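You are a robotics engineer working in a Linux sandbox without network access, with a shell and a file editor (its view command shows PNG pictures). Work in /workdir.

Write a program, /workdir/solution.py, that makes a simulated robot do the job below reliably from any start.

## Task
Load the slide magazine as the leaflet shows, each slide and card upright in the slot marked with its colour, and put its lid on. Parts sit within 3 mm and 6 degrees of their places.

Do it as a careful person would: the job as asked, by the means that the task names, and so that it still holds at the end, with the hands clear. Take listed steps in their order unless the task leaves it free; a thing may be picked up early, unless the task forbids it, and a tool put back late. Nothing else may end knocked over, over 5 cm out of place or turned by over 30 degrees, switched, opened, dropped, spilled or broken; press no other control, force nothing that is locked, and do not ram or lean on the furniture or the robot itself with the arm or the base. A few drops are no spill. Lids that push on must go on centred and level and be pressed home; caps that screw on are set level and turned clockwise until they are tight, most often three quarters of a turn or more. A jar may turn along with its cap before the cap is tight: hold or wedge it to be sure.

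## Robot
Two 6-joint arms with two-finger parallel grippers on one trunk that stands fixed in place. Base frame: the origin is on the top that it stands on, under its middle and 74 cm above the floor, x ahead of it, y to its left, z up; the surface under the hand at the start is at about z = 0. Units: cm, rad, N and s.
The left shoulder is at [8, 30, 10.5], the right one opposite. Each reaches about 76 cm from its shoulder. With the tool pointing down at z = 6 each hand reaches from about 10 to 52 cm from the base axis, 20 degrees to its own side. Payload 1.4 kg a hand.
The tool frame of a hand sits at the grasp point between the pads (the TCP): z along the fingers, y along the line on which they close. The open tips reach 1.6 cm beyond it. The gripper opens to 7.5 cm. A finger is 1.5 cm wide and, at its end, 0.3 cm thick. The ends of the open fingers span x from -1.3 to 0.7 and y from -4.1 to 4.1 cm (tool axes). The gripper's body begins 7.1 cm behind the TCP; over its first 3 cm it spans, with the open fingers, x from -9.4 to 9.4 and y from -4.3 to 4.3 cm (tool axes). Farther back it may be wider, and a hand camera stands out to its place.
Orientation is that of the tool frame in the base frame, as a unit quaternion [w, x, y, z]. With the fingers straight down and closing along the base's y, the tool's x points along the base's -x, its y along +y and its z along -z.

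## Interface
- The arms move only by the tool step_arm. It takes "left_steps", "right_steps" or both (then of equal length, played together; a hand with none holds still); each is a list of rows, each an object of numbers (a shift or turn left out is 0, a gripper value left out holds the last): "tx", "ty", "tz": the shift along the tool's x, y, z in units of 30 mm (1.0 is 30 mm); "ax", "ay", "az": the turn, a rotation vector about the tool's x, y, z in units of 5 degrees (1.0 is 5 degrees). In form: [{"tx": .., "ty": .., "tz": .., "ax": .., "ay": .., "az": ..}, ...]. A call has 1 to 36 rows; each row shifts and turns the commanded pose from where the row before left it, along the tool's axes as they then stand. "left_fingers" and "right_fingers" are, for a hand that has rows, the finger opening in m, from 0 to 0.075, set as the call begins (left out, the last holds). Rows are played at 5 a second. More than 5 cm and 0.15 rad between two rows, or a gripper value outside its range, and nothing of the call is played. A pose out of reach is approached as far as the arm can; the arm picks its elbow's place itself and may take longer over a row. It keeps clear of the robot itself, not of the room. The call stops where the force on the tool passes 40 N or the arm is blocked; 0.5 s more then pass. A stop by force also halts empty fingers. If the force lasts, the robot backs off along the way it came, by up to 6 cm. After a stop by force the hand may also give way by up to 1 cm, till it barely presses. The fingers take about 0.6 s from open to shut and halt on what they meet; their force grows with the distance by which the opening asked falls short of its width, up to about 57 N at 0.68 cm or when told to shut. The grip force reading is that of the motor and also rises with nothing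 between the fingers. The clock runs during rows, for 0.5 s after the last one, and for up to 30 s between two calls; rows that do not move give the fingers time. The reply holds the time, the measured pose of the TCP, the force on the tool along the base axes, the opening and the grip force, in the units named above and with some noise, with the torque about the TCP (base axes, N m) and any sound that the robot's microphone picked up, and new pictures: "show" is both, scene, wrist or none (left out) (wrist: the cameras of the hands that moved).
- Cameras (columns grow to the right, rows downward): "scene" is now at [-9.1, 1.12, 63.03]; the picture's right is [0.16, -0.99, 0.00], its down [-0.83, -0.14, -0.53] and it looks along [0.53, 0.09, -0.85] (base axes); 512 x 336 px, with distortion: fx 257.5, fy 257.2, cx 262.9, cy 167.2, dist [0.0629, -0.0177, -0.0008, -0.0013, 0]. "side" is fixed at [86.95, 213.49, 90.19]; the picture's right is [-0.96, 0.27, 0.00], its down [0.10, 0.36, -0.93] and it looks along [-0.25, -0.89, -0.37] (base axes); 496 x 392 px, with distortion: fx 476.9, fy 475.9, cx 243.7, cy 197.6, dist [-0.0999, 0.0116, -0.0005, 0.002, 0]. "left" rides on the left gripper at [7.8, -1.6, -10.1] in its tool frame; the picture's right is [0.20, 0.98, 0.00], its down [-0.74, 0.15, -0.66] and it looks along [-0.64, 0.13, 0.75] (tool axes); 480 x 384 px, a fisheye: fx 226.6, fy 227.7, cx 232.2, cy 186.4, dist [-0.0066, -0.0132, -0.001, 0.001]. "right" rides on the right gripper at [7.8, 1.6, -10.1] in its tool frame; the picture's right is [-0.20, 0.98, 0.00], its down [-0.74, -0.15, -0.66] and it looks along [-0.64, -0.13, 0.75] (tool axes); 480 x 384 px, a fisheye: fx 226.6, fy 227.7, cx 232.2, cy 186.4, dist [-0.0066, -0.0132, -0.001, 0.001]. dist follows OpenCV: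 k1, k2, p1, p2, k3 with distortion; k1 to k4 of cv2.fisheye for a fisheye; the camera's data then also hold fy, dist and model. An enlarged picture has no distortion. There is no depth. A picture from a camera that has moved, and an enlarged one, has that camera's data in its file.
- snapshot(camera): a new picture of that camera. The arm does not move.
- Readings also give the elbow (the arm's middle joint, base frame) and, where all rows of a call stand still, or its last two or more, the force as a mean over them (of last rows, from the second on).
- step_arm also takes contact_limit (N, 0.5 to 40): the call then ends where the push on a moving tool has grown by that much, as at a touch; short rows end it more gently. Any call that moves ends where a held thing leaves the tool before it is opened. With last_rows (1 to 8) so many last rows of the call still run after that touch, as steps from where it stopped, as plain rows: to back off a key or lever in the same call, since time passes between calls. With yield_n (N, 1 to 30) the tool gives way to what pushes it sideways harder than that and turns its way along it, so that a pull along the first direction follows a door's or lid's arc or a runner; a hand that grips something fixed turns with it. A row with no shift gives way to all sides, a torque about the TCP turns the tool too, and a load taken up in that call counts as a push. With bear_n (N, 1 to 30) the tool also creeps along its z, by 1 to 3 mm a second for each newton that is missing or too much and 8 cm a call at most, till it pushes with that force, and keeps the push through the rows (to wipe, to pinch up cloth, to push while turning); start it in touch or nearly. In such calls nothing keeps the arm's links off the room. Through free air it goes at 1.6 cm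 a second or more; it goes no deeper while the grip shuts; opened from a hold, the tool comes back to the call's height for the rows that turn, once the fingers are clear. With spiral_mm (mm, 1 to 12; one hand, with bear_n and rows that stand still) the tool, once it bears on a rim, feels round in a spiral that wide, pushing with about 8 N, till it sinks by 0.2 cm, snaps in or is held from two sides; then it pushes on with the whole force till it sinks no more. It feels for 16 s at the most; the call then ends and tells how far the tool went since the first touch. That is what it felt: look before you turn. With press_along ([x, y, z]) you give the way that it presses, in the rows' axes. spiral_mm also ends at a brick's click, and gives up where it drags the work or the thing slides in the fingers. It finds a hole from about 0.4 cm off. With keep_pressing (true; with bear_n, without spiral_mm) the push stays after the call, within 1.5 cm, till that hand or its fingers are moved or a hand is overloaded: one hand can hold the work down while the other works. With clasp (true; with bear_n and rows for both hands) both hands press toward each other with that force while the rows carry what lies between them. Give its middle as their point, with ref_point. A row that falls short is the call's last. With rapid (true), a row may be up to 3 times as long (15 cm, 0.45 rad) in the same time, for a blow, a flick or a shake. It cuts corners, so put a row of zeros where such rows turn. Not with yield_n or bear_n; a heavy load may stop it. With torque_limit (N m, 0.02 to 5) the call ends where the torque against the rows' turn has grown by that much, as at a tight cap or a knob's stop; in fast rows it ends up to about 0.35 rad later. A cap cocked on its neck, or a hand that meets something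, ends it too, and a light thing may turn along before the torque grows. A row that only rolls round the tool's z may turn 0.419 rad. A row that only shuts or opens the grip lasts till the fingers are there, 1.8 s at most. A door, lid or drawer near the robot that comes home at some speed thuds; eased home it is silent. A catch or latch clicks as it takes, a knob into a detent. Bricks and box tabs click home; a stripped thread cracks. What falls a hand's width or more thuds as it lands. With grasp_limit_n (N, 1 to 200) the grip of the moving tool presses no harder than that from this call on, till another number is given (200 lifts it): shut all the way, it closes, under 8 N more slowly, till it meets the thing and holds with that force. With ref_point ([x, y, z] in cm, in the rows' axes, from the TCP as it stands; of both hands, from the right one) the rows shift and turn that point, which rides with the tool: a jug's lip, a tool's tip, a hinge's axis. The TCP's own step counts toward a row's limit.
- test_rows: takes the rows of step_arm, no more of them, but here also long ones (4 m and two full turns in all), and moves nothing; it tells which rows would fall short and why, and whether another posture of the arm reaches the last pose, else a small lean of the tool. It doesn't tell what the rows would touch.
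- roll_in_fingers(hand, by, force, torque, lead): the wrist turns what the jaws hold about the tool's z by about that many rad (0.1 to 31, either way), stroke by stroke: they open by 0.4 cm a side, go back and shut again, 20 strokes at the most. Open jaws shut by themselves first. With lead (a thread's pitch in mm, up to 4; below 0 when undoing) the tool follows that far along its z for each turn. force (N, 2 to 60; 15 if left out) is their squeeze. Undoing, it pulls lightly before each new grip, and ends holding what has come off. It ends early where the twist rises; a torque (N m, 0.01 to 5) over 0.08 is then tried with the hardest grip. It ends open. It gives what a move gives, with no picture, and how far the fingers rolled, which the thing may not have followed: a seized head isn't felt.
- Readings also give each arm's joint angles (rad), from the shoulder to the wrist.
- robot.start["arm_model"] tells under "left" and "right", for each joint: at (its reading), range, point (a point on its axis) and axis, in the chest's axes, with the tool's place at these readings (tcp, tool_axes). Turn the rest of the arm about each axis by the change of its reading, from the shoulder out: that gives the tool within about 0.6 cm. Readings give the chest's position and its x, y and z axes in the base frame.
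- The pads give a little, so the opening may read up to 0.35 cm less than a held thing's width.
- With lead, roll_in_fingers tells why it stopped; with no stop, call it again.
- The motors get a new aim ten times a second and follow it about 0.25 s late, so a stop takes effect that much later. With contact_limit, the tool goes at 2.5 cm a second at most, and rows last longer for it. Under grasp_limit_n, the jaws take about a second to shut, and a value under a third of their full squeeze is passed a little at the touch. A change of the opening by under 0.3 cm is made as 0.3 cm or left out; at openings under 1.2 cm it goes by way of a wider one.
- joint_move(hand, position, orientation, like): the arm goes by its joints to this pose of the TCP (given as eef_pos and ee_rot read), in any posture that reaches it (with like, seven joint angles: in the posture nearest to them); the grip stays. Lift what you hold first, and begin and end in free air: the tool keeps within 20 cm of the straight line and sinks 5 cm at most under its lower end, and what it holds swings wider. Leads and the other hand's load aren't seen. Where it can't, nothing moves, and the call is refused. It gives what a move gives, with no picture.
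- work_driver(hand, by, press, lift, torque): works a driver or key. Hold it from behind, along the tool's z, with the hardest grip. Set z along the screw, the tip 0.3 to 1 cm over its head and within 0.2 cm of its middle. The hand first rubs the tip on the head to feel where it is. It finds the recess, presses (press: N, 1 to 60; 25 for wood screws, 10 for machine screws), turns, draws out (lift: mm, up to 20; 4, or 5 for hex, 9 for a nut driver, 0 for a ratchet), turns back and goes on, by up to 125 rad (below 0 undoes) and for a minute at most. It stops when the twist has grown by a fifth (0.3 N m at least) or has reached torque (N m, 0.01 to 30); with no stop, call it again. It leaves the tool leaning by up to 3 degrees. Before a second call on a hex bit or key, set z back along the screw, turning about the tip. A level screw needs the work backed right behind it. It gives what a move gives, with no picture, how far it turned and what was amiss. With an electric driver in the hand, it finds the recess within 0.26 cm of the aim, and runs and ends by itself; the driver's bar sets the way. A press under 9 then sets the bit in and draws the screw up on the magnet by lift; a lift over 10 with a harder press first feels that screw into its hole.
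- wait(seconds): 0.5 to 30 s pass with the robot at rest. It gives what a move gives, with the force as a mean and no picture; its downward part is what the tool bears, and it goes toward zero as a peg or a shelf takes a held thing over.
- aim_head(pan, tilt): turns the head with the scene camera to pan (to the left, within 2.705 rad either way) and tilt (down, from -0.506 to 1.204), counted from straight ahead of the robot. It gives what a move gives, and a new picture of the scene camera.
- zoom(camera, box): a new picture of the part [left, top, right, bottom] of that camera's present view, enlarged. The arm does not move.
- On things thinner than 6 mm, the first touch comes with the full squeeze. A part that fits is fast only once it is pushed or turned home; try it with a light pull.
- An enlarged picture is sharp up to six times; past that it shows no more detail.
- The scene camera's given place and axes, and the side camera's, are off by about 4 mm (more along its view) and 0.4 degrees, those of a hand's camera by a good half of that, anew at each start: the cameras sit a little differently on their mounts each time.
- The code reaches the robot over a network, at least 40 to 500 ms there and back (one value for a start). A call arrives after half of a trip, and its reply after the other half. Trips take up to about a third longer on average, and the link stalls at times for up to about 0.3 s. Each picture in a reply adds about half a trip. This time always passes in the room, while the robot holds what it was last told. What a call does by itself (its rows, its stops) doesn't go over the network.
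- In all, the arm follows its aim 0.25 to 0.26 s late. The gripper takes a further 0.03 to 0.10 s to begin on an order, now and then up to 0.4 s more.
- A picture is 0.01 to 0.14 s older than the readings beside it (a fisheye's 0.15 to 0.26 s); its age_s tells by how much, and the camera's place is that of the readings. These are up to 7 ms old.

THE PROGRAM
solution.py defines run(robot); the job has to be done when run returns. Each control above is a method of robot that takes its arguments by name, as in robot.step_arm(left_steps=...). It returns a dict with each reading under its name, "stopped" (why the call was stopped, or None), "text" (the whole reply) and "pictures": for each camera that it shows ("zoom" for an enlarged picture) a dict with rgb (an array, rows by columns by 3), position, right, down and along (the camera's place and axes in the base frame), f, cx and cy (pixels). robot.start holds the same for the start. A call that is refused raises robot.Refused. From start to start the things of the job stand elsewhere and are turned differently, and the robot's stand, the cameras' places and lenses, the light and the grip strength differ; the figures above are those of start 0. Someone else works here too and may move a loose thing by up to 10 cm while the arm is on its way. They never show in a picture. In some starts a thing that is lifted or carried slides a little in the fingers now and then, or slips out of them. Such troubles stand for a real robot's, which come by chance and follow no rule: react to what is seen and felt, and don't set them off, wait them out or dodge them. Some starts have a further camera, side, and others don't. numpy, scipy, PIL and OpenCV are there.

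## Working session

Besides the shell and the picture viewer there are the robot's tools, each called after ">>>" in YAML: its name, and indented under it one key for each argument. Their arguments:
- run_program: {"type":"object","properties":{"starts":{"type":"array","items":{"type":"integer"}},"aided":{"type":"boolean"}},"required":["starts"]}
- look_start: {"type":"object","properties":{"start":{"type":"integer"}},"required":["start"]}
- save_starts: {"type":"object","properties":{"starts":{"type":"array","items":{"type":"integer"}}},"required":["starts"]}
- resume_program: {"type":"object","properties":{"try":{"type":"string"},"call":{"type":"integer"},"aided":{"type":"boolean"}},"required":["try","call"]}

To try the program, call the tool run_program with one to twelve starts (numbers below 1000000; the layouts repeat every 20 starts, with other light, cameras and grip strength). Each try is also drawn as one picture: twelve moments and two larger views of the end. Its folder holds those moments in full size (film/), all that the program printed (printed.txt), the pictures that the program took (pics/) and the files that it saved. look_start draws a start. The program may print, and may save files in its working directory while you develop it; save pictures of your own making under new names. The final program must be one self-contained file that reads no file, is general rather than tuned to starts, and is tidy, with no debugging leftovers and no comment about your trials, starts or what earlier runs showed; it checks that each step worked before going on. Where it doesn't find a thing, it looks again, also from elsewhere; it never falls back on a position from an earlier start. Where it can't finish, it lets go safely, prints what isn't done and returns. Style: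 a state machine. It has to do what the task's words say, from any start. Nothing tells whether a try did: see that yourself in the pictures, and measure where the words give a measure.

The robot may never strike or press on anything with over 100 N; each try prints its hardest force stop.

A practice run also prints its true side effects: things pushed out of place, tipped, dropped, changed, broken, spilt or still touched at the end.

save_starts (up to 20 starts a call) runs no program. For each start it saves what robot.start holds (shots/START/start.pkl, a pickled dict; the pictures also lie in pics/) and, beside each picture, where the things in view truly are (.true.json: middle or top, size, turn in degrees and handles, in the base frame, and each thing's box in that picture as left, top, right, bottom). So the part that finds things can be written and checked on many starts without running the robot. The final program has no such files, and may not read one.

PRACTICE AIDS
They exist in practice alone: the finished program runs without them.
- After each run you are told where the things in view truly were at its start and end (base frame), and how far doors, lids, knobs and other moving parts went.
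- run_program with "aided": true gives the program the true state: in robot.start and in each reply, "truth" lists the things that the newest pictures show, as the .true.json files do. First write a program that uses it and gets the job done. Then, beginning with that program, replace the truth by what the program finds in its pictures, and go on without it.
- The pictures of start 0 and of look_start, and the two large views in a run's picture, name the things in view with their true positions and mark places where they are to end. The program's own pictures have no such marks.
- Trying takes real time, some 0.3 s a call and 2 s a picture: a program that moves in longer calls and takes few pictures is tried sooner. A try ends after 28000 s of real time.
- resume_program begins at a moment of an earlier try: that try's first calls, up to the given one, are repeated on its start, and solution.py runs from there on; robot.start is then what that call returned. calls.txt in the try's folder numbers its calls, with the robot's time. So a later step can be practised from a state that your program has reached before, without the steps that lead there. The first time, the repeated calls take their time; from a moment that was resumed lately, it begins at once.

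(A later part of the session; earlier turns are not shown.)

```bash
cd /workdir/dev; ls; wc -l p[0-9]*.py devlog.py; cat p0_head.py p1_geom.py p2_kin.py
```

```text
b.sh
c1.py
c2.py
c3.py
c4.py
c5.py
cal.pkl
cal2.pkl
calib.py
dbg1.py
devlog.py
e1.py
e2.py
e3.py
e4.py
e5.py
e6.py
e7.py
e8.py
ed.py
f1.py
fv.py
k1.py
k2.py
k3.py
k4.py
k5.py
k6.py
kin0.py
lib.py
m1.py
m2.py
m3.py
m4.py
mT.pkl
magT.pkl
mock.py
mock0.py
mont.py
old_p3.txt
old_p4.txt
old_p9.txt
out.pkl
p0_head.py
p1_geom.py
p2_kin.py
p3_fit.py
p4_kit.py
p5_belief.py
p6_arm.py
p7_cell.py
p8_plan.py
p9_job.py
pl.py
reach.py
reach2.py
rf.py
sh.py
shots.pkl
t1.py
t2.py
t3.py
truth.py
util.py
x1.py
    6 p0_head.py
  190 p1_geom.py
  106 p2_kin.py
  244 p3_fit.py
  152 p4_kit.py
   76 p5_belief.py
  276 p6_arm.py
  152 p7_cell.py
  180 p8_plan.py
  239 p9_job.py
  108 devlog.py
 1729 total
import time

import cv2
import numpy as np
from scipy.optimize import least_squares, linear_sum_assignment
from scipy.spatial.transform import Rotation

# ---------------------------------------------------------------- poses and cameras

UP = np.array([0.0, 0.0, 1.0])


def turn(vector):
    return Rotation.from_rotvec(vector).as_matrix()


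def turn_of(R):
    return Rotation.from_matrix(R).as_rotvec()


def pose(R=np.eye(3), p=(0, 0, 0)):
    T = np.eye(4)
    T[:3, :3], T[:3, 3] = R, p
    return T


def shift(x=0.0, y=0.0, z=0.0):
    return pose(p=(x, y, z))


def flat(x, y, yaw, z=0.0):
    return pose(turn([0, 0, yaw]), (x, y, z))


def twist(v):
    return pose(turn(v[3:]), v[:3])


def untwist(T):
    return np.r_[T[:3, 3], turn_of(T[:3, :3])]


def inv(T):
    return pose(T[:3, :3].T, -T[:3, :3].T @ T[:3, 3])


def apply(T, points):
    return np.asarray(points, float) @ T[:3, :3].T + T[:3, 3]


def heading(T):
    return float(np.arctan2(T[1, 0] - T[0, 1], T[0, 0] + T[1, 1]))


def levelled(T, z=0.0):
    return flat(T[0, 3], T[1, 3], heading(T), z)


def apart(A, B):
    """Distance (cm) and angle (rad) between two poses."""
    return np.linalg.norm(A[:3, 3] - B[:3, 3]), np.linalg.norm(turn_of(A[:3, :3].T @ B[:3, :3]))


def between(A, B, share):
    return A @ twist(share * untwist(inv(A) @ B))


def wrap(angle, period=2 * np.pi):
    return (angle + period / 2) % period - period / 2


def grid(*axes):
    return np.stack(np.meshgrid(*axes, indexing="ij"), -1).reshape(-1, len(axes))


HALF_TURN = flat(0, 0, np.pi)


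class Picture:
    """A picture with its lens; T is the camera's pose as the robot reads it."""

    def __init__(self, data):
        self.rgb = np.asarray(data["rgb"])
        self.height, self.width = self.rgb.shape[:2]
        axes = np.c_[data["right"], data["down"], data["along"]]
        self.T = pose(Rotation.from_matrix(axes).as_matrix(), data["position"])
        self.f = np.array([data["f"], data.get("fy", data["f"])], float)
        self.c = np.array([data["cx"], data["cy"]], float)
        self.model, self.k = data.get("model"), data.get("dist")
        self.blurs = {}

    def pixels(self, X):
        """Pixels of points that are given in the camera's frame."""
        xy, z = X[..., :2], X[..., 2:]
        if self.model == "fisheye":
            r = np.maximum(np.linalg.norm(xy, axis=-1, keepdims=True), 1e-9)
            t = np.arctan2(r, z)
            xy = xy / r * t * (1 + sum(k * t ** (2 * i + 2) for i, k in enumerate(self.k)))
        else:
            xy = xy / np.maximum(z, 1e-3)
            if self.model == "radial":
                r2 = np.minimum((xy ** 2).sum(-1, keepdims=True), 2.5)
                xy = xy * (1 + self.k[0] * r2 + self.k[1] * r2 ** 2)
        return xy * self.f + self.c

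    def project(self, points):
        return self.pixels(apply(inv(self.T), points))

    def rays(self, uv):
        """Directions, in the camera's frame, through these pixels."""
        want = (np.asarray(uv, float) - self.c) / self.f
        xy = want.copy()
        for _ in range(8):
            r2 = (xy ** 2).sum(-1, keepdims=True)
            xy = want / (1 + self.k[0] * r2 + self.k[1] * r2 ** 2) if self.model else want
        if self.model == "fisheye":
            t = np.maximum(np.linalg.norm(xy, axis=-1, keepdims=True), 1e-9)
            return np.concatenate([xy / t * np.sin(t), np.cos(t)], -1)
        return np.concatenate([xy, np.ones_like(xy[..., :1])], -1)

    def on_level(self, uv, z):
        """Where the rays through these pixels meet the level z."""
        d = self.rays(uv) @ self.T[:3, :3].T
        return self.T[:3, 3] + d * ((z - self.T[2, 3]) / np.minimum(d[..., 2:], -1e-3))

    def frame(self, X, margin=0.02):
        """The box whose enlargement shows these points, which are given in the camera's frame."""
        slopes, size = np.clip(X[:, :2] / np.maximum(X[:, 2:], 1), -1.6, 1.6), [self.width, self.height] * 2
        want = np.r_[slopes.min(0) - margin, slopes.max(0) + margin]
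        aim = want.copy()
        for _ in range(8):
            x, y = (aim[:2] + aim[2:]) / 2
            sides = self.pixels(np.array([[aim[0], y, 1], [x, aim[1], 1], [aim[2], y, 1], [x, aim[3], 1]]))
            box = np.clip(sides[range(4), [0, 1, 0, 1]], [0, 0, 24, 24], np.subtract(size, [24, 24, 0, 0]))
            got = self.rays(grid(box[::2], box[1::2]))
            got = got[:, :2] / np.maximum(got[:, 2:], 0.2)
            aim += 0.6 * (want - np.r_[got.min(0), got.max(0)])
        box[2:] = np.maximum(box[2:], box[:2] + 24)
        return [int(v) for v in box.round()]

    def inside(self, uv, margin=1.0):
        return ((uv >= margin) & (uv <= np.array([self.width, self.height]) - 1 - margin)).all(-1)

    def cast(self):
        """The light's colour and strength, going by the yellow table top."""
        rgb = self.rgb[::6, ::6].reshape(-1, 3) / 255
        top = (rgb[:, 1] > 0.75 * rgb[:, 0]) & (rgb[:, 2] < 0.8 * rgb[:, 1]) & (rgb[:, 1] > 0.4)
        return np.median(rgb[top], axis=0) / TOP if top.sum() > 50 else np.ones(3)

    def sample(self, uv, blur=0.7):
        """Colours (0..1) at these pixels."""
        if blur not in self.blurs:
            self.blurs[blur] = cv2.GaussianBlur(self.rgb.astype(np.float32) / 255, (0, 0), blur)
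        count = uv.size // 2
        at = np.zeros((count // 1024 + 1, 1024, 2), np.float32)
        at.reshape(-1, 2)[:count] = np.clip(uv.reshape(-1, 2), -9, 9999)
        out = cv2.remap(self.blurs[blur], at, None, cv2.INTER_LINEAR, borderMode=cv2.BORDER_REPLICATE)
        return out.reshape(-1, 3)[:count].reshape(uv.shape[:-1] + (3,))


class Box:
    """A box about the origin of T, with half sizes, and its colour where that is known."""

    def __init__(self, T, half, colour=None):
        self.T, self.half, self.colour = T, np.asarray(half, float), colour

    @classmethod
    def spanning(cls, low, high, colour=None):
        low, high = np.array(low, float), np.array(high, float)
        return cls(shift(*(low + high) / 2), np.abs(high - low) / 2, colour)

    def at(self, T):
        return Box(T @ self.T, self.half, self.colour)

    def grown(self, by):
        return Box(self.T, self.half + by, self.colour)

    def corners(self):
        return apply(self.T, grid([-1, 1], [-1, 1], [-1, 1]) * self.half)

    def distance(self, points):
        d = np.abs((points - self.T[:3, 3]) @ self.T[:3, :3]) - self.half
        return np.linalg.norm(np.maximum(d, 0), axis=-1) + np.minimum(d.max(-1), 0)

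    def depth(self, points):
        """Where the rays from the origin through these points enter the box, as shares of the way to them."""
        eye, d = inv(self.T)[:3, 3], points @ self.T[:3, :3]
        d = np.where(np.abs(d) < 1e-9, 1e-9, d)
        t0, t1 = (-self.half - eye) / d, (self.half - eye) / d
        enter, leave = np.minimum(t0, t1).max(-1), np.maximum(t0, t1).min(-1)
        return np.where((leave > enter) & (enter > 0), enter, np.inf)


def seen(points, boxes):
    """Whether points can be seen from the origin, past these boxes."""
    return np.all([np.ones(len(points), bool)] + [box.depth(points) > 1 for box in boxes], axis=0)

# ---------------------------------------------------------------- the arms' geometry

JOINTS = [0, 1, 3, 4, 5, 6]
TIP = 1.6


def about(axis, angle):
    """A stack of rotations about one coordinate axis."""
    R = np.zeros(np.shape(angle) + (3, 3))
    i, j = (axis + 1) % 3, (axis + 2) % 3
    R[..., axis, axis] = 1
    R[..., i, i] = R[..., j, j] = np.cos(angle)
    R[..., j, i] = np.sin(angle)
    R[..., i, j] = -R[..., j, i]
    return R


class Chain:
    """Closed-form kinematics of one arm, and the balls that stand for its bulk."""

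    def __init__(self, start, hand):
        model = start["arm_model"][hand]
        chest = np.array(start["chest position"], float)
        q, points = np.array(model["at"])[JOINTS], np.array(model["point"])[JOINTS] + chest
        self.limits = np.array(model["range"])[JOINTS]
        self.side = float(np.sign(model["axis"][0][2]))
        self.foot = np.array([points[0, 0], points[0, 1], 0.0])
        shoulder, elbow, wrist, bend = (points[1:5] - self.foot) @ about(2, self.side * q[0])
        self.shoulder = shoulder * [1, 0, 1]
        self.upper, self.fore = np.linalg.norm(elbow - shoulder), np.linalg.norm(wrist - elbow)
        self.kink = np.arctan2(*(wrist - elbow)[::2]) - q[1] - q[2]
        self.neck = (bend - wrist) @ about(1, q[1:4].sum())[:, 2]
        self.tool = np.zeros(3)
        T = self.forward(q)
        self.tool = (np.array(model["tcp"]) + chest - T[:3, 3]) @ T[:3, :3]
        camera = Picture(start["pictures"][hand]).T
        self.camera = inv(self.forward(q)) @ camera

    def frames(self, q):
        """Positions and axes of the upper arm, forearm, wrist and tool."""
        q = np.asarray(q, float)
        swing = about(2, self.side * q[..., 0])
        p1, R1 = self.foot + swing @ self.shoulder, swing @ about(1, q[..., 1])
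        p2, R2 = p1 + self.upper * R1[..., 2], R1 @ about(1, q[..., 2] + self.kink)
        p3, R3 = p2 + self.fore * R2[..., 2], R2 @ about(1, q[..., 3] - self.kink)
        R4 = R3 @ about(0, self.side * (q[..., 4] - np.pi / 2)) @ about(2, self.side * q[..., 5])
        return (p1, R1), (p2, R2), (p3, R3), (p3 + self.neck * R3[..., 2] + R4 @ self.tool, R4)

    def forward(self, q):
        p, R = self.frames(q)[3]
        T = np.zeros(p.shape[:-1] + (4, 4))
        T[..., :3, :3], T[..., :3, 3], T[..., 3, 3] = R, p, 1
        return T

    def jacobian(self, q):
        """Shift and turn of the TCP along the base axes, for each joint."""
        (p1, R1), (p2, _), (p3, R3), (p, R) = self.frames(q)
        bend = p3 + self.neck * R3[:, 2]
        axes = np.array([self.side * UP, R1[:, 1], R1[:, 1], R1[:, 1], self.side * R3[:, 0], self.side * R[:, 2]])
        return np.vstack([np.cross(axes, p - np.array([self.foot, p1, p2, p3, bend, bend])).T, axes.T])

    def inverse(self, T):
        """Joint angles for these poses, and the room (rad) to the nearest limit; below 0 is out of reach."""
        R = T[..., :3, :3]
        bend = T[..., :3, 3] - R @ self.tool - self.foot
        yaw = np.arctan2(bend[..., 1], bend[..., 0])
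        local = about(2, -yaw) @ R
        pitch = np.arctan2(local[..., 0, 2], local[..., 2, 2]) % (2 * np.pi)
        lean = -np.arcsin(np.clip(local[..., 1, 2], -1, 1))
        rest = about(0, -lean) @ about(1, -pitch) @ local
        out = np.hypot(bend[..., 0], bend[..., 1]) - self.neck * np.sin(pitch) - self.shoulder[0]
        up = bend[..., 2] - self.neck * np.cos(pitch) - self.shoulder[2]
        cos = (out ** 2 + up ** 2 - self.upper ** 2 - self.fore ** 2) / (2 * self.upper * self.fore)
        fold = np.arccos(np.clip(cos, -1, 1))
        lift = np.arctan2(out, up) - np.arctan2(self.fore * np.sin(fold), self.upper + self.fore * np.cos(fold))
        q = np.stack([self.side * yaw, lift, fold - self.kink, pitch - lift - fold + self.kink,
                      np.pi / 2 + self.side * lean, self.side * np.arctan2(rest[..., 1, 0], rest[..., 0, 0])], -1)
        return q, np.where(cos > 1, -0.3 - (cos - 1), self.room(q))

    def room(self, q):
        room = np.minimum(q - self.limits[:, 0], self.limits[:, 1] - q).min(-1)
        out = (self.shoulder[0] + self.upper * np.sin(q[..., 1]) + self.fore * np.sin(q[..., 1] + q[..., 2] + self.kink)
               + self.neck * np.sin(q[..., 1:4].sum(-1)))
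        return np.minimum(np.minimum(room, q[..., 2] + self.kink - 0.3), (out - 6) / 25)

    def hand_balls(self, opening):
        """Balls (x, y, z, radius) that fill the hand, in the tool frame."""
        balls = [(-4.45, 0, z, 3.1) for z in (-16.5, -14, -11.5)]
        balls += [(x, y, -8.7, 1.8) for x in (-7.6, -4.3, -0.8) for y in (-2.8, 0, 2.8)]
        lens = self.camera[:3, 3]
        balls += [(*lens, 2.2), (*(lens + [-3.5, 0, -0.8]), 1.0), (*(lens + [-6, 0, -1.3]), 1.0)]
        for z, back, radius in ((1.2, -0.3, 0.4), (0.3, -0.9, 0.45), (-0.8, -1.6, 0.55), (-2.2, -2.6, 0.75),
                                (-4.0, -4.2, 1.0), (-6.2, -8.2, 1.15)):
            for x in np.linspace(back, 0.1, 2 + int(-back / 2)):
                balls += [(x, s * (opening / 2 + radius - 0.2), z, radius) for s in (-1, 1)]
        return np.array(balls)

    def balls(self, q, hand):
        """Centres and radii of the whole arm's balls; those of the links come first."""
        links = ([(0, 0, z, 4.2) for z in (4, 9, 14, 19)] + [(0, 0, self.upper, 5.0)],
                 [(-4.5, 0, 4, 4.8), (-3.5, 0, 9, 4.0), (-2.3, 0, 14.5, 3.8), (-1, 0, 20, 3.8)],
                 [(0, 0, 0, 4.6), (-3.5, 0, 4, 3.4), (-3.5, 0, self.neck, 3.6), (0, 0, self.neck, 3.6)], hand)
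        centres = [p[..., None, :] + np.asarray(b)[:, :3] @ np.swapaxes(R, -1, -2)
                   for (p, R), b in zip(self.frames(q), links)]
        return np.concatenate(centres, -2), np.concatenate([np.asarray(b)[:, 3] for b in links])
```

```bash
cd /workdir/dev; cat p3_fit.py p4_kit.py p5_belief.py
```

```text
# ---------------------------------------------------------------- fitting a shape to a picture

class Shape:
    """What a thing looks like: short pieces of its edges, spots of known colour, and its solid boxes."""

    def __init__(self, boxes=(), ground=None):
        self.edges, self.spots, self.boxes, self.ground = np.zeros((0, 13)), np.zeros((0, 6)), list(boxes), ground

    def line(self, a, b, weight=1.0, piece=0.7, across=(0, 0, 0), step=(0, 0, 0)):
        """An edge; step is the change of colour when it is crossed along across, where that is known."""
        a, b = np.array(a, float), np.array(b, float)
        n = max(1, round(np.linalg.norm(b - a) / piece))
        rows = [np.r_[a + (b - a) * (i + 0.5) / n, (b - a) * 0.4 / n, across, step, weight] for i in range(n)]
        self.edges = np.vstack([self.edges, rows])

    def outline(self, box, weight=1.0, piece=0.7, axes=(0, 1, 2)):
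        corners = box.corners()
        for axis in axes:
            bit = 4 >> axis
            for i in range(8):
                if not i & bit:
                    self.line(corners[i], corners[i | bit], weight, piece)

    def sticker(self, x0, x1, y0, y1, z, step):
        """The rim of a flat coloured patch that faces up."""
        for a, b, across in (((x0, y0), (x1, y0), (0, 1)), ((x0, y1), (x1, y1), (0, -1)),
                             ((x0, y0), (x0, y1), (1, 0)), ((x1, y0), (x1, y1), (-1, 0))):
            self.line((*a, z), (*b, z), min(1.0, 2 * np.linalg.norm(step)), 0.75, (*across, 0), step)

    def paint(self, points, colour):
        points = np.atleast_2d(points)
        self.spots = np.vstack([self.spots, np.c_[points, np.tile(colour, (len(points), 1))]])

    def corners(self):
        return np.vstack([box.corners() for box in self.boxes])

    def filling(self):
        """Small balls (x, y, z, radius) over the first box."""
        box = self.boxes[0]
        points = grid(*[np.linspace(-h, h, 1 + int(np.ceil(h))) if h > 0.5 else [0] for h in box.half])
        return np.c_[apply(box.T, points), np.full(len(points), 0.2)]

    def add(self, other, T):
        edges, spots = other.edges.copy(), other.spots.copy()
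        edges[:, :3], spots[:, :3] = apply(T, edges[:, :3]), apply(T, spots[:, :3])
        edges[:, 3:6], edges[:, 6:9] = edges[:, 3:6] @ T[:3, :3].T, edges[:, 6:9] @ T[:3, :3].T
        self.edges, self.spots = np.vstack([self.edges, edges]), np.vstack([self.spots, spots])
        self.boxes += [box.at(T) for box in other.boxes]
        return self


class Match:
    """A shape's pose T in the camera's frame, with the share of its edges that were seen there."""

    def __init__(self, T, score=0.0, colour=0.0, information=None, pull=None):
        self.T, self.score, self.colour, self.information, self.pull = T, score, colour, information, pull


class Fitter:
    """Finds a shape in a picture, near the pose T (camera's frame); other boxes, in that frame, hide parts of it."""

    def __init__(self, picture, shape, T, hiding=()):
        self.picture, self.shape, self.T, self.hiding = picture, shape, T, list(hiding)
        self.edges = shape.edges if shape.ground is None else self.shaded()

    def shaded(self):
        """The edges, each with the step between the colours of the boxes, or the ground, on its two sides."""
        e, R, boxes = self.shape.edges.copy(), self.T[:3, :3], self.shape.boxes
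        X = apply(self.T, e[:, :3])
        across = np.cross(X, e[:, 3:6] @ R.T)
        across /= np.linalg.norm(across, axis=1, keepdims=True) + 1e-9
        colours = np.array([box.colour for box in boxes] + [self.shape.ground])
        before, after = (colours[np.argmin([box.at(self.T).depth(X + side * across) for box in boxes]
                                           + [np.full(len(X), 9.0)], axis=0)] for side in (-0.06, 0.06))
        size = np.linalg.norm(after - before, axis=1)
        e[:, 6:9], e[:, 9:12] = across @ R, (after - before) * (size[:, None] > 0.35)
        e[:, 12] *= np.where(size > 0, 1.5, 0.4)
        return e

    def visible(self, T, points):
        X = apply(T, points)
        boxes = [box.at(T).grown(-0.02) for box in self.shape.boxes] + self.hiding
        return (X[:, 2] > 1) & self.picture.inside(self.picture.pixels(X), 3) & seen(X, boxes)

    def moves(self, T, points):
        """Pixels of the points, and how they move with a small twist of the shape."""
        uv = self.picture.pixels(apply(T, points))
        steps = np.eye(6) * 1e-3
        return uv, np.stack([self.picture.pixels(apply(T @ twist(s), points)) - uv for s in steps], -1) * 1e3

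    def pieces(self, T):
        """The edges in view, their pixel spans and their pixel normals."""
        e = self.edges
        e = e[self.visible(T, np.vstack([e[:, :3] + e[:, 3:6], e[:, :3] - e[:, 3:6]])).reshape(2, -1).all(0)]
        uv = self.picture.pixels(apply(T, e[:, :3]))
        span = self.picture.pixels(apply(T, e[:, :3] + e[:, 3:6])) - uv
        length = np.linalg.norm(span, axis=1, keepdims=True)
        normal = span[:, ::-1] * [1, -1] / np.maximum(length, 1e-6)
        across = self.picture.pixels(apply(T, e[:, :3] + 0.01 * e[:, 6:9])) - uv
        normal *= np.where((across * normal).sum(1, keepdims=True) < 0, -1, 1)
        keep = length[:, 0] > 0.2
        return e[keep], span[keep], normal[keep]

    @staticmethod
    def strength(change, step):
        """How much a change of colour over a pixel is like the edge's own, from 0 to 1."""
        size = np.linalg.norm(step, axis=-1)
        g = np.where(size > 0, np.maximum((change * step).sum(-1), 0) / (size + 1e-9), np.linalg.norm(change, axis=-1))
        return g ** 2 / (g ** 2 + (0.028 + 0.025 * size) ** 2), g

    def landings(self, T, twists, points):
        """The pixels of the points for each twist of the shape."""
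        X = points @ np.swapaxes(T[:3, :3] @ turn(twists[:, 3:]), 1, 2) + apply(T, twists[:, :3])[:, None]
        return self.picture.pixels(X)

    def likeness(self, T, twists, spots, blur):
        """For each twist of the shape, how well the spots' colours agree with the picture."""
        if len(spots) < 6:
            return np.zeros(len(twists))
        want = hue_space(spots[:, 3:])
        want -= want.mean(0)
        got = hue_space(self.picture.sample(self.landings(T, twists, spots[:, :3]), blur))
        got -= got.mean(1, keepdims=True)
        return (got * want).sum((1, 2)) / np.sqrt(((got ** 2).sum((1, 2)) + 1e-3) * (want ** 2).sum() + 1e-9)

    def spots(self, T):
        return self.shape.spots[self.visible(T, self.shape.spots[:, :3])]

    def search(self, spread, keep, tries):
        """The best few poses within the spread (a covariance of twists), looked for from coarse to fine."""
        random = np.random.default_rng(0)
        values, axes = np.linalg.eigh(spread)
        root = axes * np.sqrt(np.maximum(values, 0))
        (e, _, normal), spots = self.pieces(self.T), self.spots(self.T)
        if len(e) < 6:
            return []

        def merit(units, blur):
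            at = self.landings(self.T, units @ root.T, e[:, :3])
            change = self.picture.sample(at + normal * blur, blur) - self.picture.sample(at - normal * blur, blur)
            return (self.strength(change * 0.3, e[:, 9:12])[0] @ e[:, 12] / e[:, 12].sum()
                    + self.likeness(self.T, units @ root.T, spots, blur) - 0.004 * (units ** 2).sum(1))

        J = self.moves(self.T, e[:, :3])[1].reshape(-1, 6) @ root
        gains, ways = np.linalg.eigh(J.T @ J / len(e))
        gains, blurs = np.sqrt(np.maximum(gains, 1e-9)), [1.0, 1.0, 1.5]
        while np.maximum(1, 3 * gains / blurs[-1]).prod() > tries:
            blurs.append(1.5 * blurs[-1])
        units = random.normal(size=(tries, 6)) * 1.4
        scores, found = np.concatenate([merit(part, blurs[-1]) for part in np.array_split(units, 8)]), []
        for _ in range(3 * keep):
            best = units[np.argmax(scores)]
            scores[np.linalg.norm((units - best) @ ways * gains, axis=1) < 3 * blurs[-1]] = -9
            for blur in [blurs[-1]] + blurs[::-1]:
                near = best + random.normal(size=(90, 6)) * np.minimum(1.2 * blur / gains, 0.5) @ ways.T
                near[0] = best
                values = merit(near, blur)
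                best = near[np.argmax(values)]
            found.append((values.max(), self.T @ twist(root @ best)))
        return [T for _, T in sorted(found, key=lambda pair: -pair[0])[:keep]]

    def offsets(self, T, window):
        """For each edge in view: the offset (px) to the likeliest edge of the picture, its strength and its lever."""
        e, span, normal = self.pieces(T)
        uv, J = self.moves(T, e[:, :3])
        d = np.arange(-2.5 * window - 1.5, 2.5 * window + 1.6, 0.5)
        at = (uv[:, None, None] + d[:, None, None] * normal[:, None, None]
              + np.linspace(-1, 1, 7)[:, None] * span[:, None, None])
        profile = self.picture.sample(at).mean(2)
        power, g = self.strength(profile[:, 2:] - profile[:, :-2], e[:, None, 9:12])
        d = d[2:-2]
        low, mid, high = g[:, :-2], g[:, 1:-1], g[:, 2:]
        merit = np.where((mid >= low) & (mid > high), power[:, 1:-1] * np.exp(-0.5 * (d / window) ** 2), 0)
        rows, best = np.arange(len(e)), merit.argmax(1)
        fine = 0.25 * (high - low)[rows, best] / np.maximum((2 * mid - low - high)[rows, best], 1e-6)
        power = np.where(merit[rows, best] > 0, power[rows, best + 1], 0)
        return d[best] + np.clip(fine, -0.25, 0.25), power, e[:, 12], np.einsum("ni,nij->nj", normal, J)

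    def refine(self, T, spread, windows=(4, 3, 2, 1.5, 1.2, 1, 1)):
        """Draws the edges onto those of the picture, from T on."""
        prior = np.linalg.inv(spread + np.eye(6) * 1e-9)
        for window in windows:
            if len(self.pieces(T)[0]) < 6:
                return Match(T)
            d, power, weight, J = self.offsets(T, window)
            away = untwist(inv(self.T) @ T)
            step = np.zeros(6)
            for _ in range(4):
                w = weight * power / (1 + ((d - J @ step) / (0.6 * window)) ** 2) ** 2
                information = J.T @ (J * w[:, None])
                step = np.linalg.solve(information + prior, J.T @ (w * d) - prior @ away)
            T = T @ twist(step)
        score = (weight * power * np.exp(-0.5 * (d - J @ step) ** 2)).sum() / weight.sum()
        colour = self.likeness(T, np.zeros((1, 6)), self.spots(T), 0.7)[0]
        return Match(T, score, colour, information, J.T @ (w * (d - J @ step)))

    def find(self, spread, keep=3, tries=2400):
        matches = [self.refine(T, spread) for T in [self.T] + self.search(spread, keep, tries)]
        return max(matches, key=lambda m: m.score + m.colour)


def sweep(picture, eye, shape, keep, margin=2.5):
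    """The likeliest few places of a shape on the whole table, by its colours and those of the bare top round it."""
    (x, y), t = np.abs(shape.boxes[0].corners()).max(0)[:2] + margin, np.linspace(-1, 1, 7)
    spots = shape.spots[::1 + len(shape.spots) // 90]
    if margin:
        ring = np.vstack([grid(x * t, [-y, y], [0]), grid([-x, x], y * t, [0])])
        spots = np.vstack([spots, np.c_[ring, np.tile(TOP, (len(ring), 1))]])
    xs, ys, pad = np.arange(-35.0, 121), np.arange(-100.0, 101), 30
    levels = {z: hue_space(picture.sample(picture.pixels(apply(inv(eye), grid(xs, ys, [z]))), 1.0))
              .reshape(len(xs), len(ys), 3) for z in set(spots[:, 2])}
    want = hue_space(spots[:, 3:]).astype(np.float32)
    want -= want.mean(0)
    yaws, scores = np.arange(48) * np.pi / 24, []
    for yaw in yaws:
        cells = apply(flat(pad, pad, yaw), spots[:, :3]).round().astype(int)
        got = np.stack([levels[z][i:i - 2 * pad, j:j - 2 * pad] for (i, j, _), z in zip(cells, spots[:, 2])])
        got -= got.mean(0)
        power = (want ** 2).sum()
        scores.append(np.einsum("nxyc,nc->xy", got, want) / np.sqrt(power * (np.einsum("nxyc,nxyc->xy", got, got) + 0.3 * power)))
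    scores, places, found = np.ravel(scores), grid(yaws, xs[pad:-pad], ys[pad:-pad]), []
    for _ in range(keep):
        yaw, x, y = places[scores.argmax()]
        found.append(flat(x, y, yaw))
        scores[(np.hypot(*(places[:, 1:] - (x, y)).T) < 8) & (np.abs(wrap(places[:, 0] - yaw, np.pi)) < 0.6)] = -1
    return found


def hue_space(rgb):
    """Colours in terms that count hue for more than brightness."""
    return rgb @ np.array([[0.35, 1.0, 0.6], [0.35, -1.0, 0.6], [0.35, 0.0, -1.2]], np.float32)


def spread_of(cm, degrees):
    """A covariance of twists from the standard deviations along and about the axes."""
    return np.diag(np.r_[np.broadcast_to(cm, 3), np.radians(np.broadcast_to(degrees, 3))] ** 2)


def carried(spread, T):
    """The spread of twists in one frame, as twists of the frame that lies at T in it."""
    R, (x, y, z) = T[:3, :3], T[:3, 3]
    A = np.block([[R.T, R.T @ np.array([[0, z, -y], [-z, 0, x], [y, -x, 0]])], [np.zeros((3, 3)), R.T]])
    return A @ spread @ A.T

# ---------------------------------------------------------------- the kit

ORDER = ("brown", "grey", "pink", "green", "purple", "orange", "card",
         "black", "teal", "red", "white", "blue", "yellow", "card")
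PALETTE = {name: np.array(rgb) / 255 for name, rgb in {
    "brown": (112, 62, 42), "grey": (140, 140, 140), "pink": (232, 125, 165), "green": (50, 135, 50),
    "purple": (110, 55, 145), "orange": (245, 120, 35), "card": (228, 195, 125), "black": (52, 52, 50),
    "teal": (40, 170, 155), "red": (205, 45, 42), "white": (235, 232, 222), "blue": (50, 75, 175),
    "yellow": (240, 205, 35)}.items()}
PLATE, WALL, LABEL = np.array([0.76, 0.74, 0.69]), np.array([0.62, 0.59, 0.5]), np.array([0.82, 0.2, 0.19])
WOOD, TOP, TINT = np.array([0.42, 0.22, 0.13]), np.array([0.85, 0.78, 0.42]), np.array([0.62, 0.65, 0.52])
PAPER, BLACK = np.array([0.88, 0.85, 0.75]), np.array([0.13, 0.13, 0.13])

DECK, FLOOR, LEDGE, RIM = 1.5, 1.6, 2.6, 3.81
SLIDE = np.array([2.5, 0.15, 2.5])
GROOVES = ((-3.3, 0.8), (3.3, 2.0))
SEATS = [shift(x, y, z + SLIDE[2]) for (y, z), xs in zip(GROOVES, ((-12, -4, 4, 12), (-8, 0, 8))) for x in xs]
LID_BODY, LID_BAR = Box.spanning((-3.3, -6.35, 0), (3.3, 6.35, 5.6)), Box.spanning((-0.58, -2.4, 5.6), (0.58, 2.4, 7.16))
LID_SEAT = shift(0, 0.8, LEDGE)


def slot(k):
    """Where the middle of a slide is, in the magazine's frame, when it stands in slot k."""
    return shift(0, 5.99 - 0.8 * k, FLOOR + SLIDE[2])


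def magazine_shape():
    """x runs along the slots, y from the label to the far end."""
    s = Shape([Box.spanning((-5.4, -8.25, 0), (5.4, 8.25, DECK)), Box.spanning((-3.38, -5.62, 0), (3.38, 7.18, LEDGE - 0.15)),
               Box.spanning((-2.95, -5.19, 0), (2.95, 6.77, 3.3)),
               *[Box.spanning((side * 2.72, -5.19, 0), (side * 2.78, 6.77, RIM)) for side in (-1, 1)]])
    s.sticker(-2.99, 2.99, -7.91, -6.0, DECK, LABEL - PLATE)
    s.paint(grid(np.linspace(-2.7, 2.7, 7), [-7.7, -6.25], [DECK]), LABEL)
    s.paint(grid([-4.8, -3.8, 3.8, 4.8], [-7.5, -6.5, -5.5, 7.0, 7.7], [DECK]), PLATE)
    s.paint(grid([-2.4, 0, 2.4], np.linspace(-4, 6, 5), [3.5]), WALL)
    for side in (-1, 1):
        for k, name in enumerate(ORDER):
            y = slot(k)[1, 3]
            s.sticker(*sorted((side * 3.57, side * 5.08)), y - 0.35, y + 0.35, DECK, PALETTE[name] - PLATE)
            s.paint(grid(side * np.array([3.95, 4.4, 4.85]), [y], [DECK]), PALETTE[name])
            if k:
                crest = (side * 2.03, y + 0.4, 3.63)
                s.line(crest, (side * 2.6, *crest[1:]), 0.4)
                for flank in (y + 0.18, y + 0.62):
                    s.line((crest[0], flank, 3.3), (side * 2.6, flank, 3.3), 0.3)
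                    s.line((crest[0], flank, 3.3), crest, 0.3)
        for x, z in ((3.38, LEDGE - 0.15), (2.95, 3.55), (2.75, RIM)):
            s.line((side * x, -5, z), (side * x, 6.6, z), 0.5)
    for y in (-5.62, 7.18):
        s.line((-3.2, y, LEDGE - 0.15), (3.2, y, LEDGE - 0.15), 0.3)
    return s


def rack_shape():
    """x runs along the two grooves; the one at +y is a step higher."""
    s = Shape([Box.spanning((-15, -4.5, 0), (15, 4.5, 0.8), WOOD), Box.spanning((-15, 2.13, 0.8), (15, 4.5, 2.0), WOOD),
               *[Box.spanning((-15, y + side * 0.21, z), (15, y + side * 0.96, z + 1.2), WOOD)
                 for y, z in GROOVES for side in (-1, 1)]], TOP)
    for box in s.boxes:
        s.outline(box, 0.7, 1.5, axes=[0])
        s.outline(box, 1.0, 0.8, axes=[1, 2])
    along = np.linspace(-14, 14, 15)
    for y, z in ((-3.9, 2.0), (-1.2, 0.8), (1.0, 0.8), (2.7, 3.2), (3.9, 3.2)):
        s.paint(grid(along, [y], [z]), WOOD)
    s.paint(grid(along, [-5.6, 5.6], [0]), TOP)
    s.paint(grid([-16.5, 16.5], [-3, 0, 3], [0]), TOP)
    return s


def slide_shape(name):
    """x runs along the top edge and y through the faces."""
    colour = PALETTE.get(name, WOOD + 0.1)
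    tab = [Box.spanning((-1.25, -0.15, 2.5), (1.25, 0.15, 3.4), colour)] * (name == "card")
    s = Shape([Box(np.eye(4), SLIDE, colour)] + tab)
    for box in s.boxes:
        trimmed = box.grown(-0.012)
        s.outline(trimmed, 0.5, 0.6, axes=[0, 2])
        s.outline(trimmed, 2.0, axes=[1])
    return s


def loaded(rack, slides):
    """The shape of a rack with slides in it; each is a name and a pose."""
    s = Shape(ground=TOP).add(rack, np.eye(4))
    for name, T in slides:
        s.add(slide_shape(name), T)
        if name in PALETTE:
            frame = np.vstack([grid([-2.1, 2.1], [-0.15, 0.15], [0, 1, 2]), grid([-1, 0, 1], [-0.15, 0.15], [2]),
                               grid([-2.5, 2.5], [0], [0, 1, 2]), grid([-2, -1.5, 1.5, 2], [0], [2.5])])
            s.paint(apply(T, frame), 0.85 * PALETTE[name])
    return s


def lid_shape():
    s = Shape([LID_BODY, LID_BAR])
    for box in s.boxes:
        s.outline(box)
    s.paint(grid([-2.6, 2.6], np.linspace(-5.5, 5.5, 6), [5.6]), TINT)
    s.paint(grid([-1, 1], [-5.5, -4.5, 4.5, 5.5], [5.6]), TINT)
    s.paint(grid([0], np.linspace(-1.9, 1.9, 8), [7.16]), BLACK)
    return s


def leaflet_shape():
    """The board leans back along y from its foot on the x axis; a plate and a prop stand behind it."""
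    board, wide, high = pose(turn([1.05, 0, 0]), (0, 0, 0.2)), 19.5, 30.4
    s = Shape([Box(board @ shift(0, high / 2, -1.55), (wide, high / 2, 1.5)),
               Box.spanning((-wide, 4, 0), (wide, 19, 6)), Box.spanning((-wide, 10, 0), (wide, 19, 16))])
    s.outline(Box(board @ shift(0, high / 2), (wide, high / 2, 0)), 0.5, 2.0, axes=[0, 1])
    drawings = np.vstack([grid([-0.74, -0.23, 0.26, 0.75], [0.44, 0.73], [0]), grid([-0.12, 0.6], [0.15], [0])])
    blanks = np.vstack([grid([-0.45, 0.05, 0.53], [0.52, 0.8], [0]), grid([-0.45, 0.3, 0.85], [0.08, 0.2], [0]),
                        grid([0.3, 0.6, 0.9], [0.95], [0])])
    for places, colour in ((drawings, PAPER * 0.6), (blanks, PAPER)):
        for aside in (-0.7, 0.7):
            s.paint(apply(board, places * [wide, high, 0] + [aside, 0, 0]), colour)
    s.paint(grid(np.linspace(-wide, wide, 9), [-2.0], [0]), TOP)
    s.paint(grid([-wide - 2.5, wide + 2.5], [0, 2, 4], [0]), TOP)
    return s


def fingers_shape(opening):
    """The fingers' outline as the hand's camera sees it when they are wide open, in the tool frame."""
    s, darker = Shape(), np.full(3, -0.2)
    for side in (-1, 1):
        heel, toe, nail, waist, root, back = [(x, side * (opening / 2 + y), z) for x, y, z in (
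            (-0.57, 0, 1.44), (0.73, 0, 1.44), (0.73, 0.26, 1.44), (0.75, 0.72, -1.26), (0.95, 1.43, -3.5), (-4.49, 0, -4))]
        s.line(toe, heel, 1, 0.4, (0, 0, -1), darker)
        s.line(heel, back, 1, 0.5, (1, 0, 0), darker)
        s.line(toe, nail, 2, 0.4, (0, 0, -1), darker)
        s.line(nail, waist, 1, 0.4, (0, -side, 0), darker)
        s.line(waist, root, 1, 0.5, (0, -side, 0), darker)
    return s


def colour_misfits(picture, T, hiding):
    """How unlike each colour of the palette the frame of a slide is, whose pose T is in the camera's frame."""
    face = 0.15 * np.sign(inv(T)[1, 3])
    rim = np.vstack([grid([-2.2, -1.9, -1.6, 1.6, 1.9, 2.2], [0], [2.5]),
                     grid(np.linspace(-2.2, 2.2, 9), [face], [2.1]), grid([-2.2, 2.2], [face], [-0.5, 0.3, 1.1])])
    top = np.arange(len(rim)) < 6
    X = apply(T, rim)
    good = seen(X, hiding) & picture.inside(picture.pixels(X))
    good &= top | (abs(inv(T)[1, 3]) > 0.15 * np.linalg.norm(T[:3, 3]))
    if good.sum() < 3:
        return np.zeros(len(PALETTE))
    got = picture.sample(picture.pixels(X[good]), 0.5)[:, None, None]
    gains = np.exp(np.linspace(-0.7, 0.4, 12))[:, None]
    want = np.minimum(gains[..., None] * np.array(list(PALETTE.values())) * picture.cast(), 1)
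    usual = np.where(top[good], 0.0, -0.15)[:, None, None]
    misfit = np.linalg.norm(hue_space(got - want), axis=-1) + 0.3 * np.abs(np.log(gains) - usual)
    return np.median(misfit.min(1), axis=0)

# ---------------------------------------------------------------- what is known

FIT_NOISE = spread_of(0.025, 0.2)


class Belief:
    """One Kalman filter for the errors of the arms, the cameras and the things' poses."""

    def __init__(self):
        self.mean, self.cov, self.rows = np.zeros(0), np.zeros((0, 0)), {}

    def __getitem__(self, key):
        return self.mean[self.rows[key]]

    def renew(self, key, spread, keep=0.0):
        """Forgets all but a share of what is known under this key."""
        if key not in self.rows:
            self.rows[key] = np.arange(len(spread)) + len(self.mean)
            self.mean, self.cov = np.pad(self.mean, (0, len(spread))), np.pad(self.cov, (0, len(spread)))
        rows = self.rows[key]
        self.mean[rows] *= keep
        self.cov[rows] *= keep
        self.cov[:, rows] *= keep
        self.loosen(key, (1 - keep ** 2) * spread)

    def loosen(self, key, spread):
        self.cov[np.ix_(self.rows[key], self.rows[key])] += spread

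    def expect(self, keys, predict):
        """A predicted pose, how it turns on each error, and its spread."""
        T, H = predict(), np.zeros((6, len(self.mean)))
        for row in np.concatenate([self.rows[key] for key in keys]):
            self.mean[row] += 1e-4
            H[:, row] = untwist(inv(T) @ predict()) / 1e-4
            self.mean[row] -= 1e-4
        return T, H, H @ self.cov @ H.T + FIT_NOISE

    def learn(self, keys, predict, match):
        soften, before = np.linalg.inv(np.eye(6) + match.information @ FIT_NOISE), self.mean
        information, pull = soften @ match.information, soften @ match.pull
        for _ in range(3):
            T, H, _ = self.expect(keys, predict)
            away = untwist(inv(match.T) @ T) + H @ (before - self.mean)
            gain = self.cov @ H.T @ np.linalg.inv(np.eye(6) + information @ H @ self.cov @ H.T)
            self.mean = before + gain @ (pull - information @ away)
        self.cov -= gain @ information @ H @ self.cov
        self.cov = (self.cov + self.cov.T) / 2


class Thing:
    """A thing on the table or in a hand; its pose is kept in the frame of its holder."""

    def __init__(self, belief, name, shape, T, spread, holder=None):
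        self.belief, self.name, self.shape = belief, name, shape
        self.put(T, spread, holder)

    def put(self, T, spread, holder=None):
        self.base, self.holder = T, holder
        self.belief.renew(self, spread)

    @property
    def local(self):
        return self.base @ twist(self.belief[self])

    @property
    def T(self):
        return self.holder.T @ self.local if self.holder else self.local

    @property
    def keys(self):
        return [self] + (self.holder.keys if self.holder else [])

    def boxes(self):
        T = self.T
        return [box.at(T) for box in self.shape.boxes]
```

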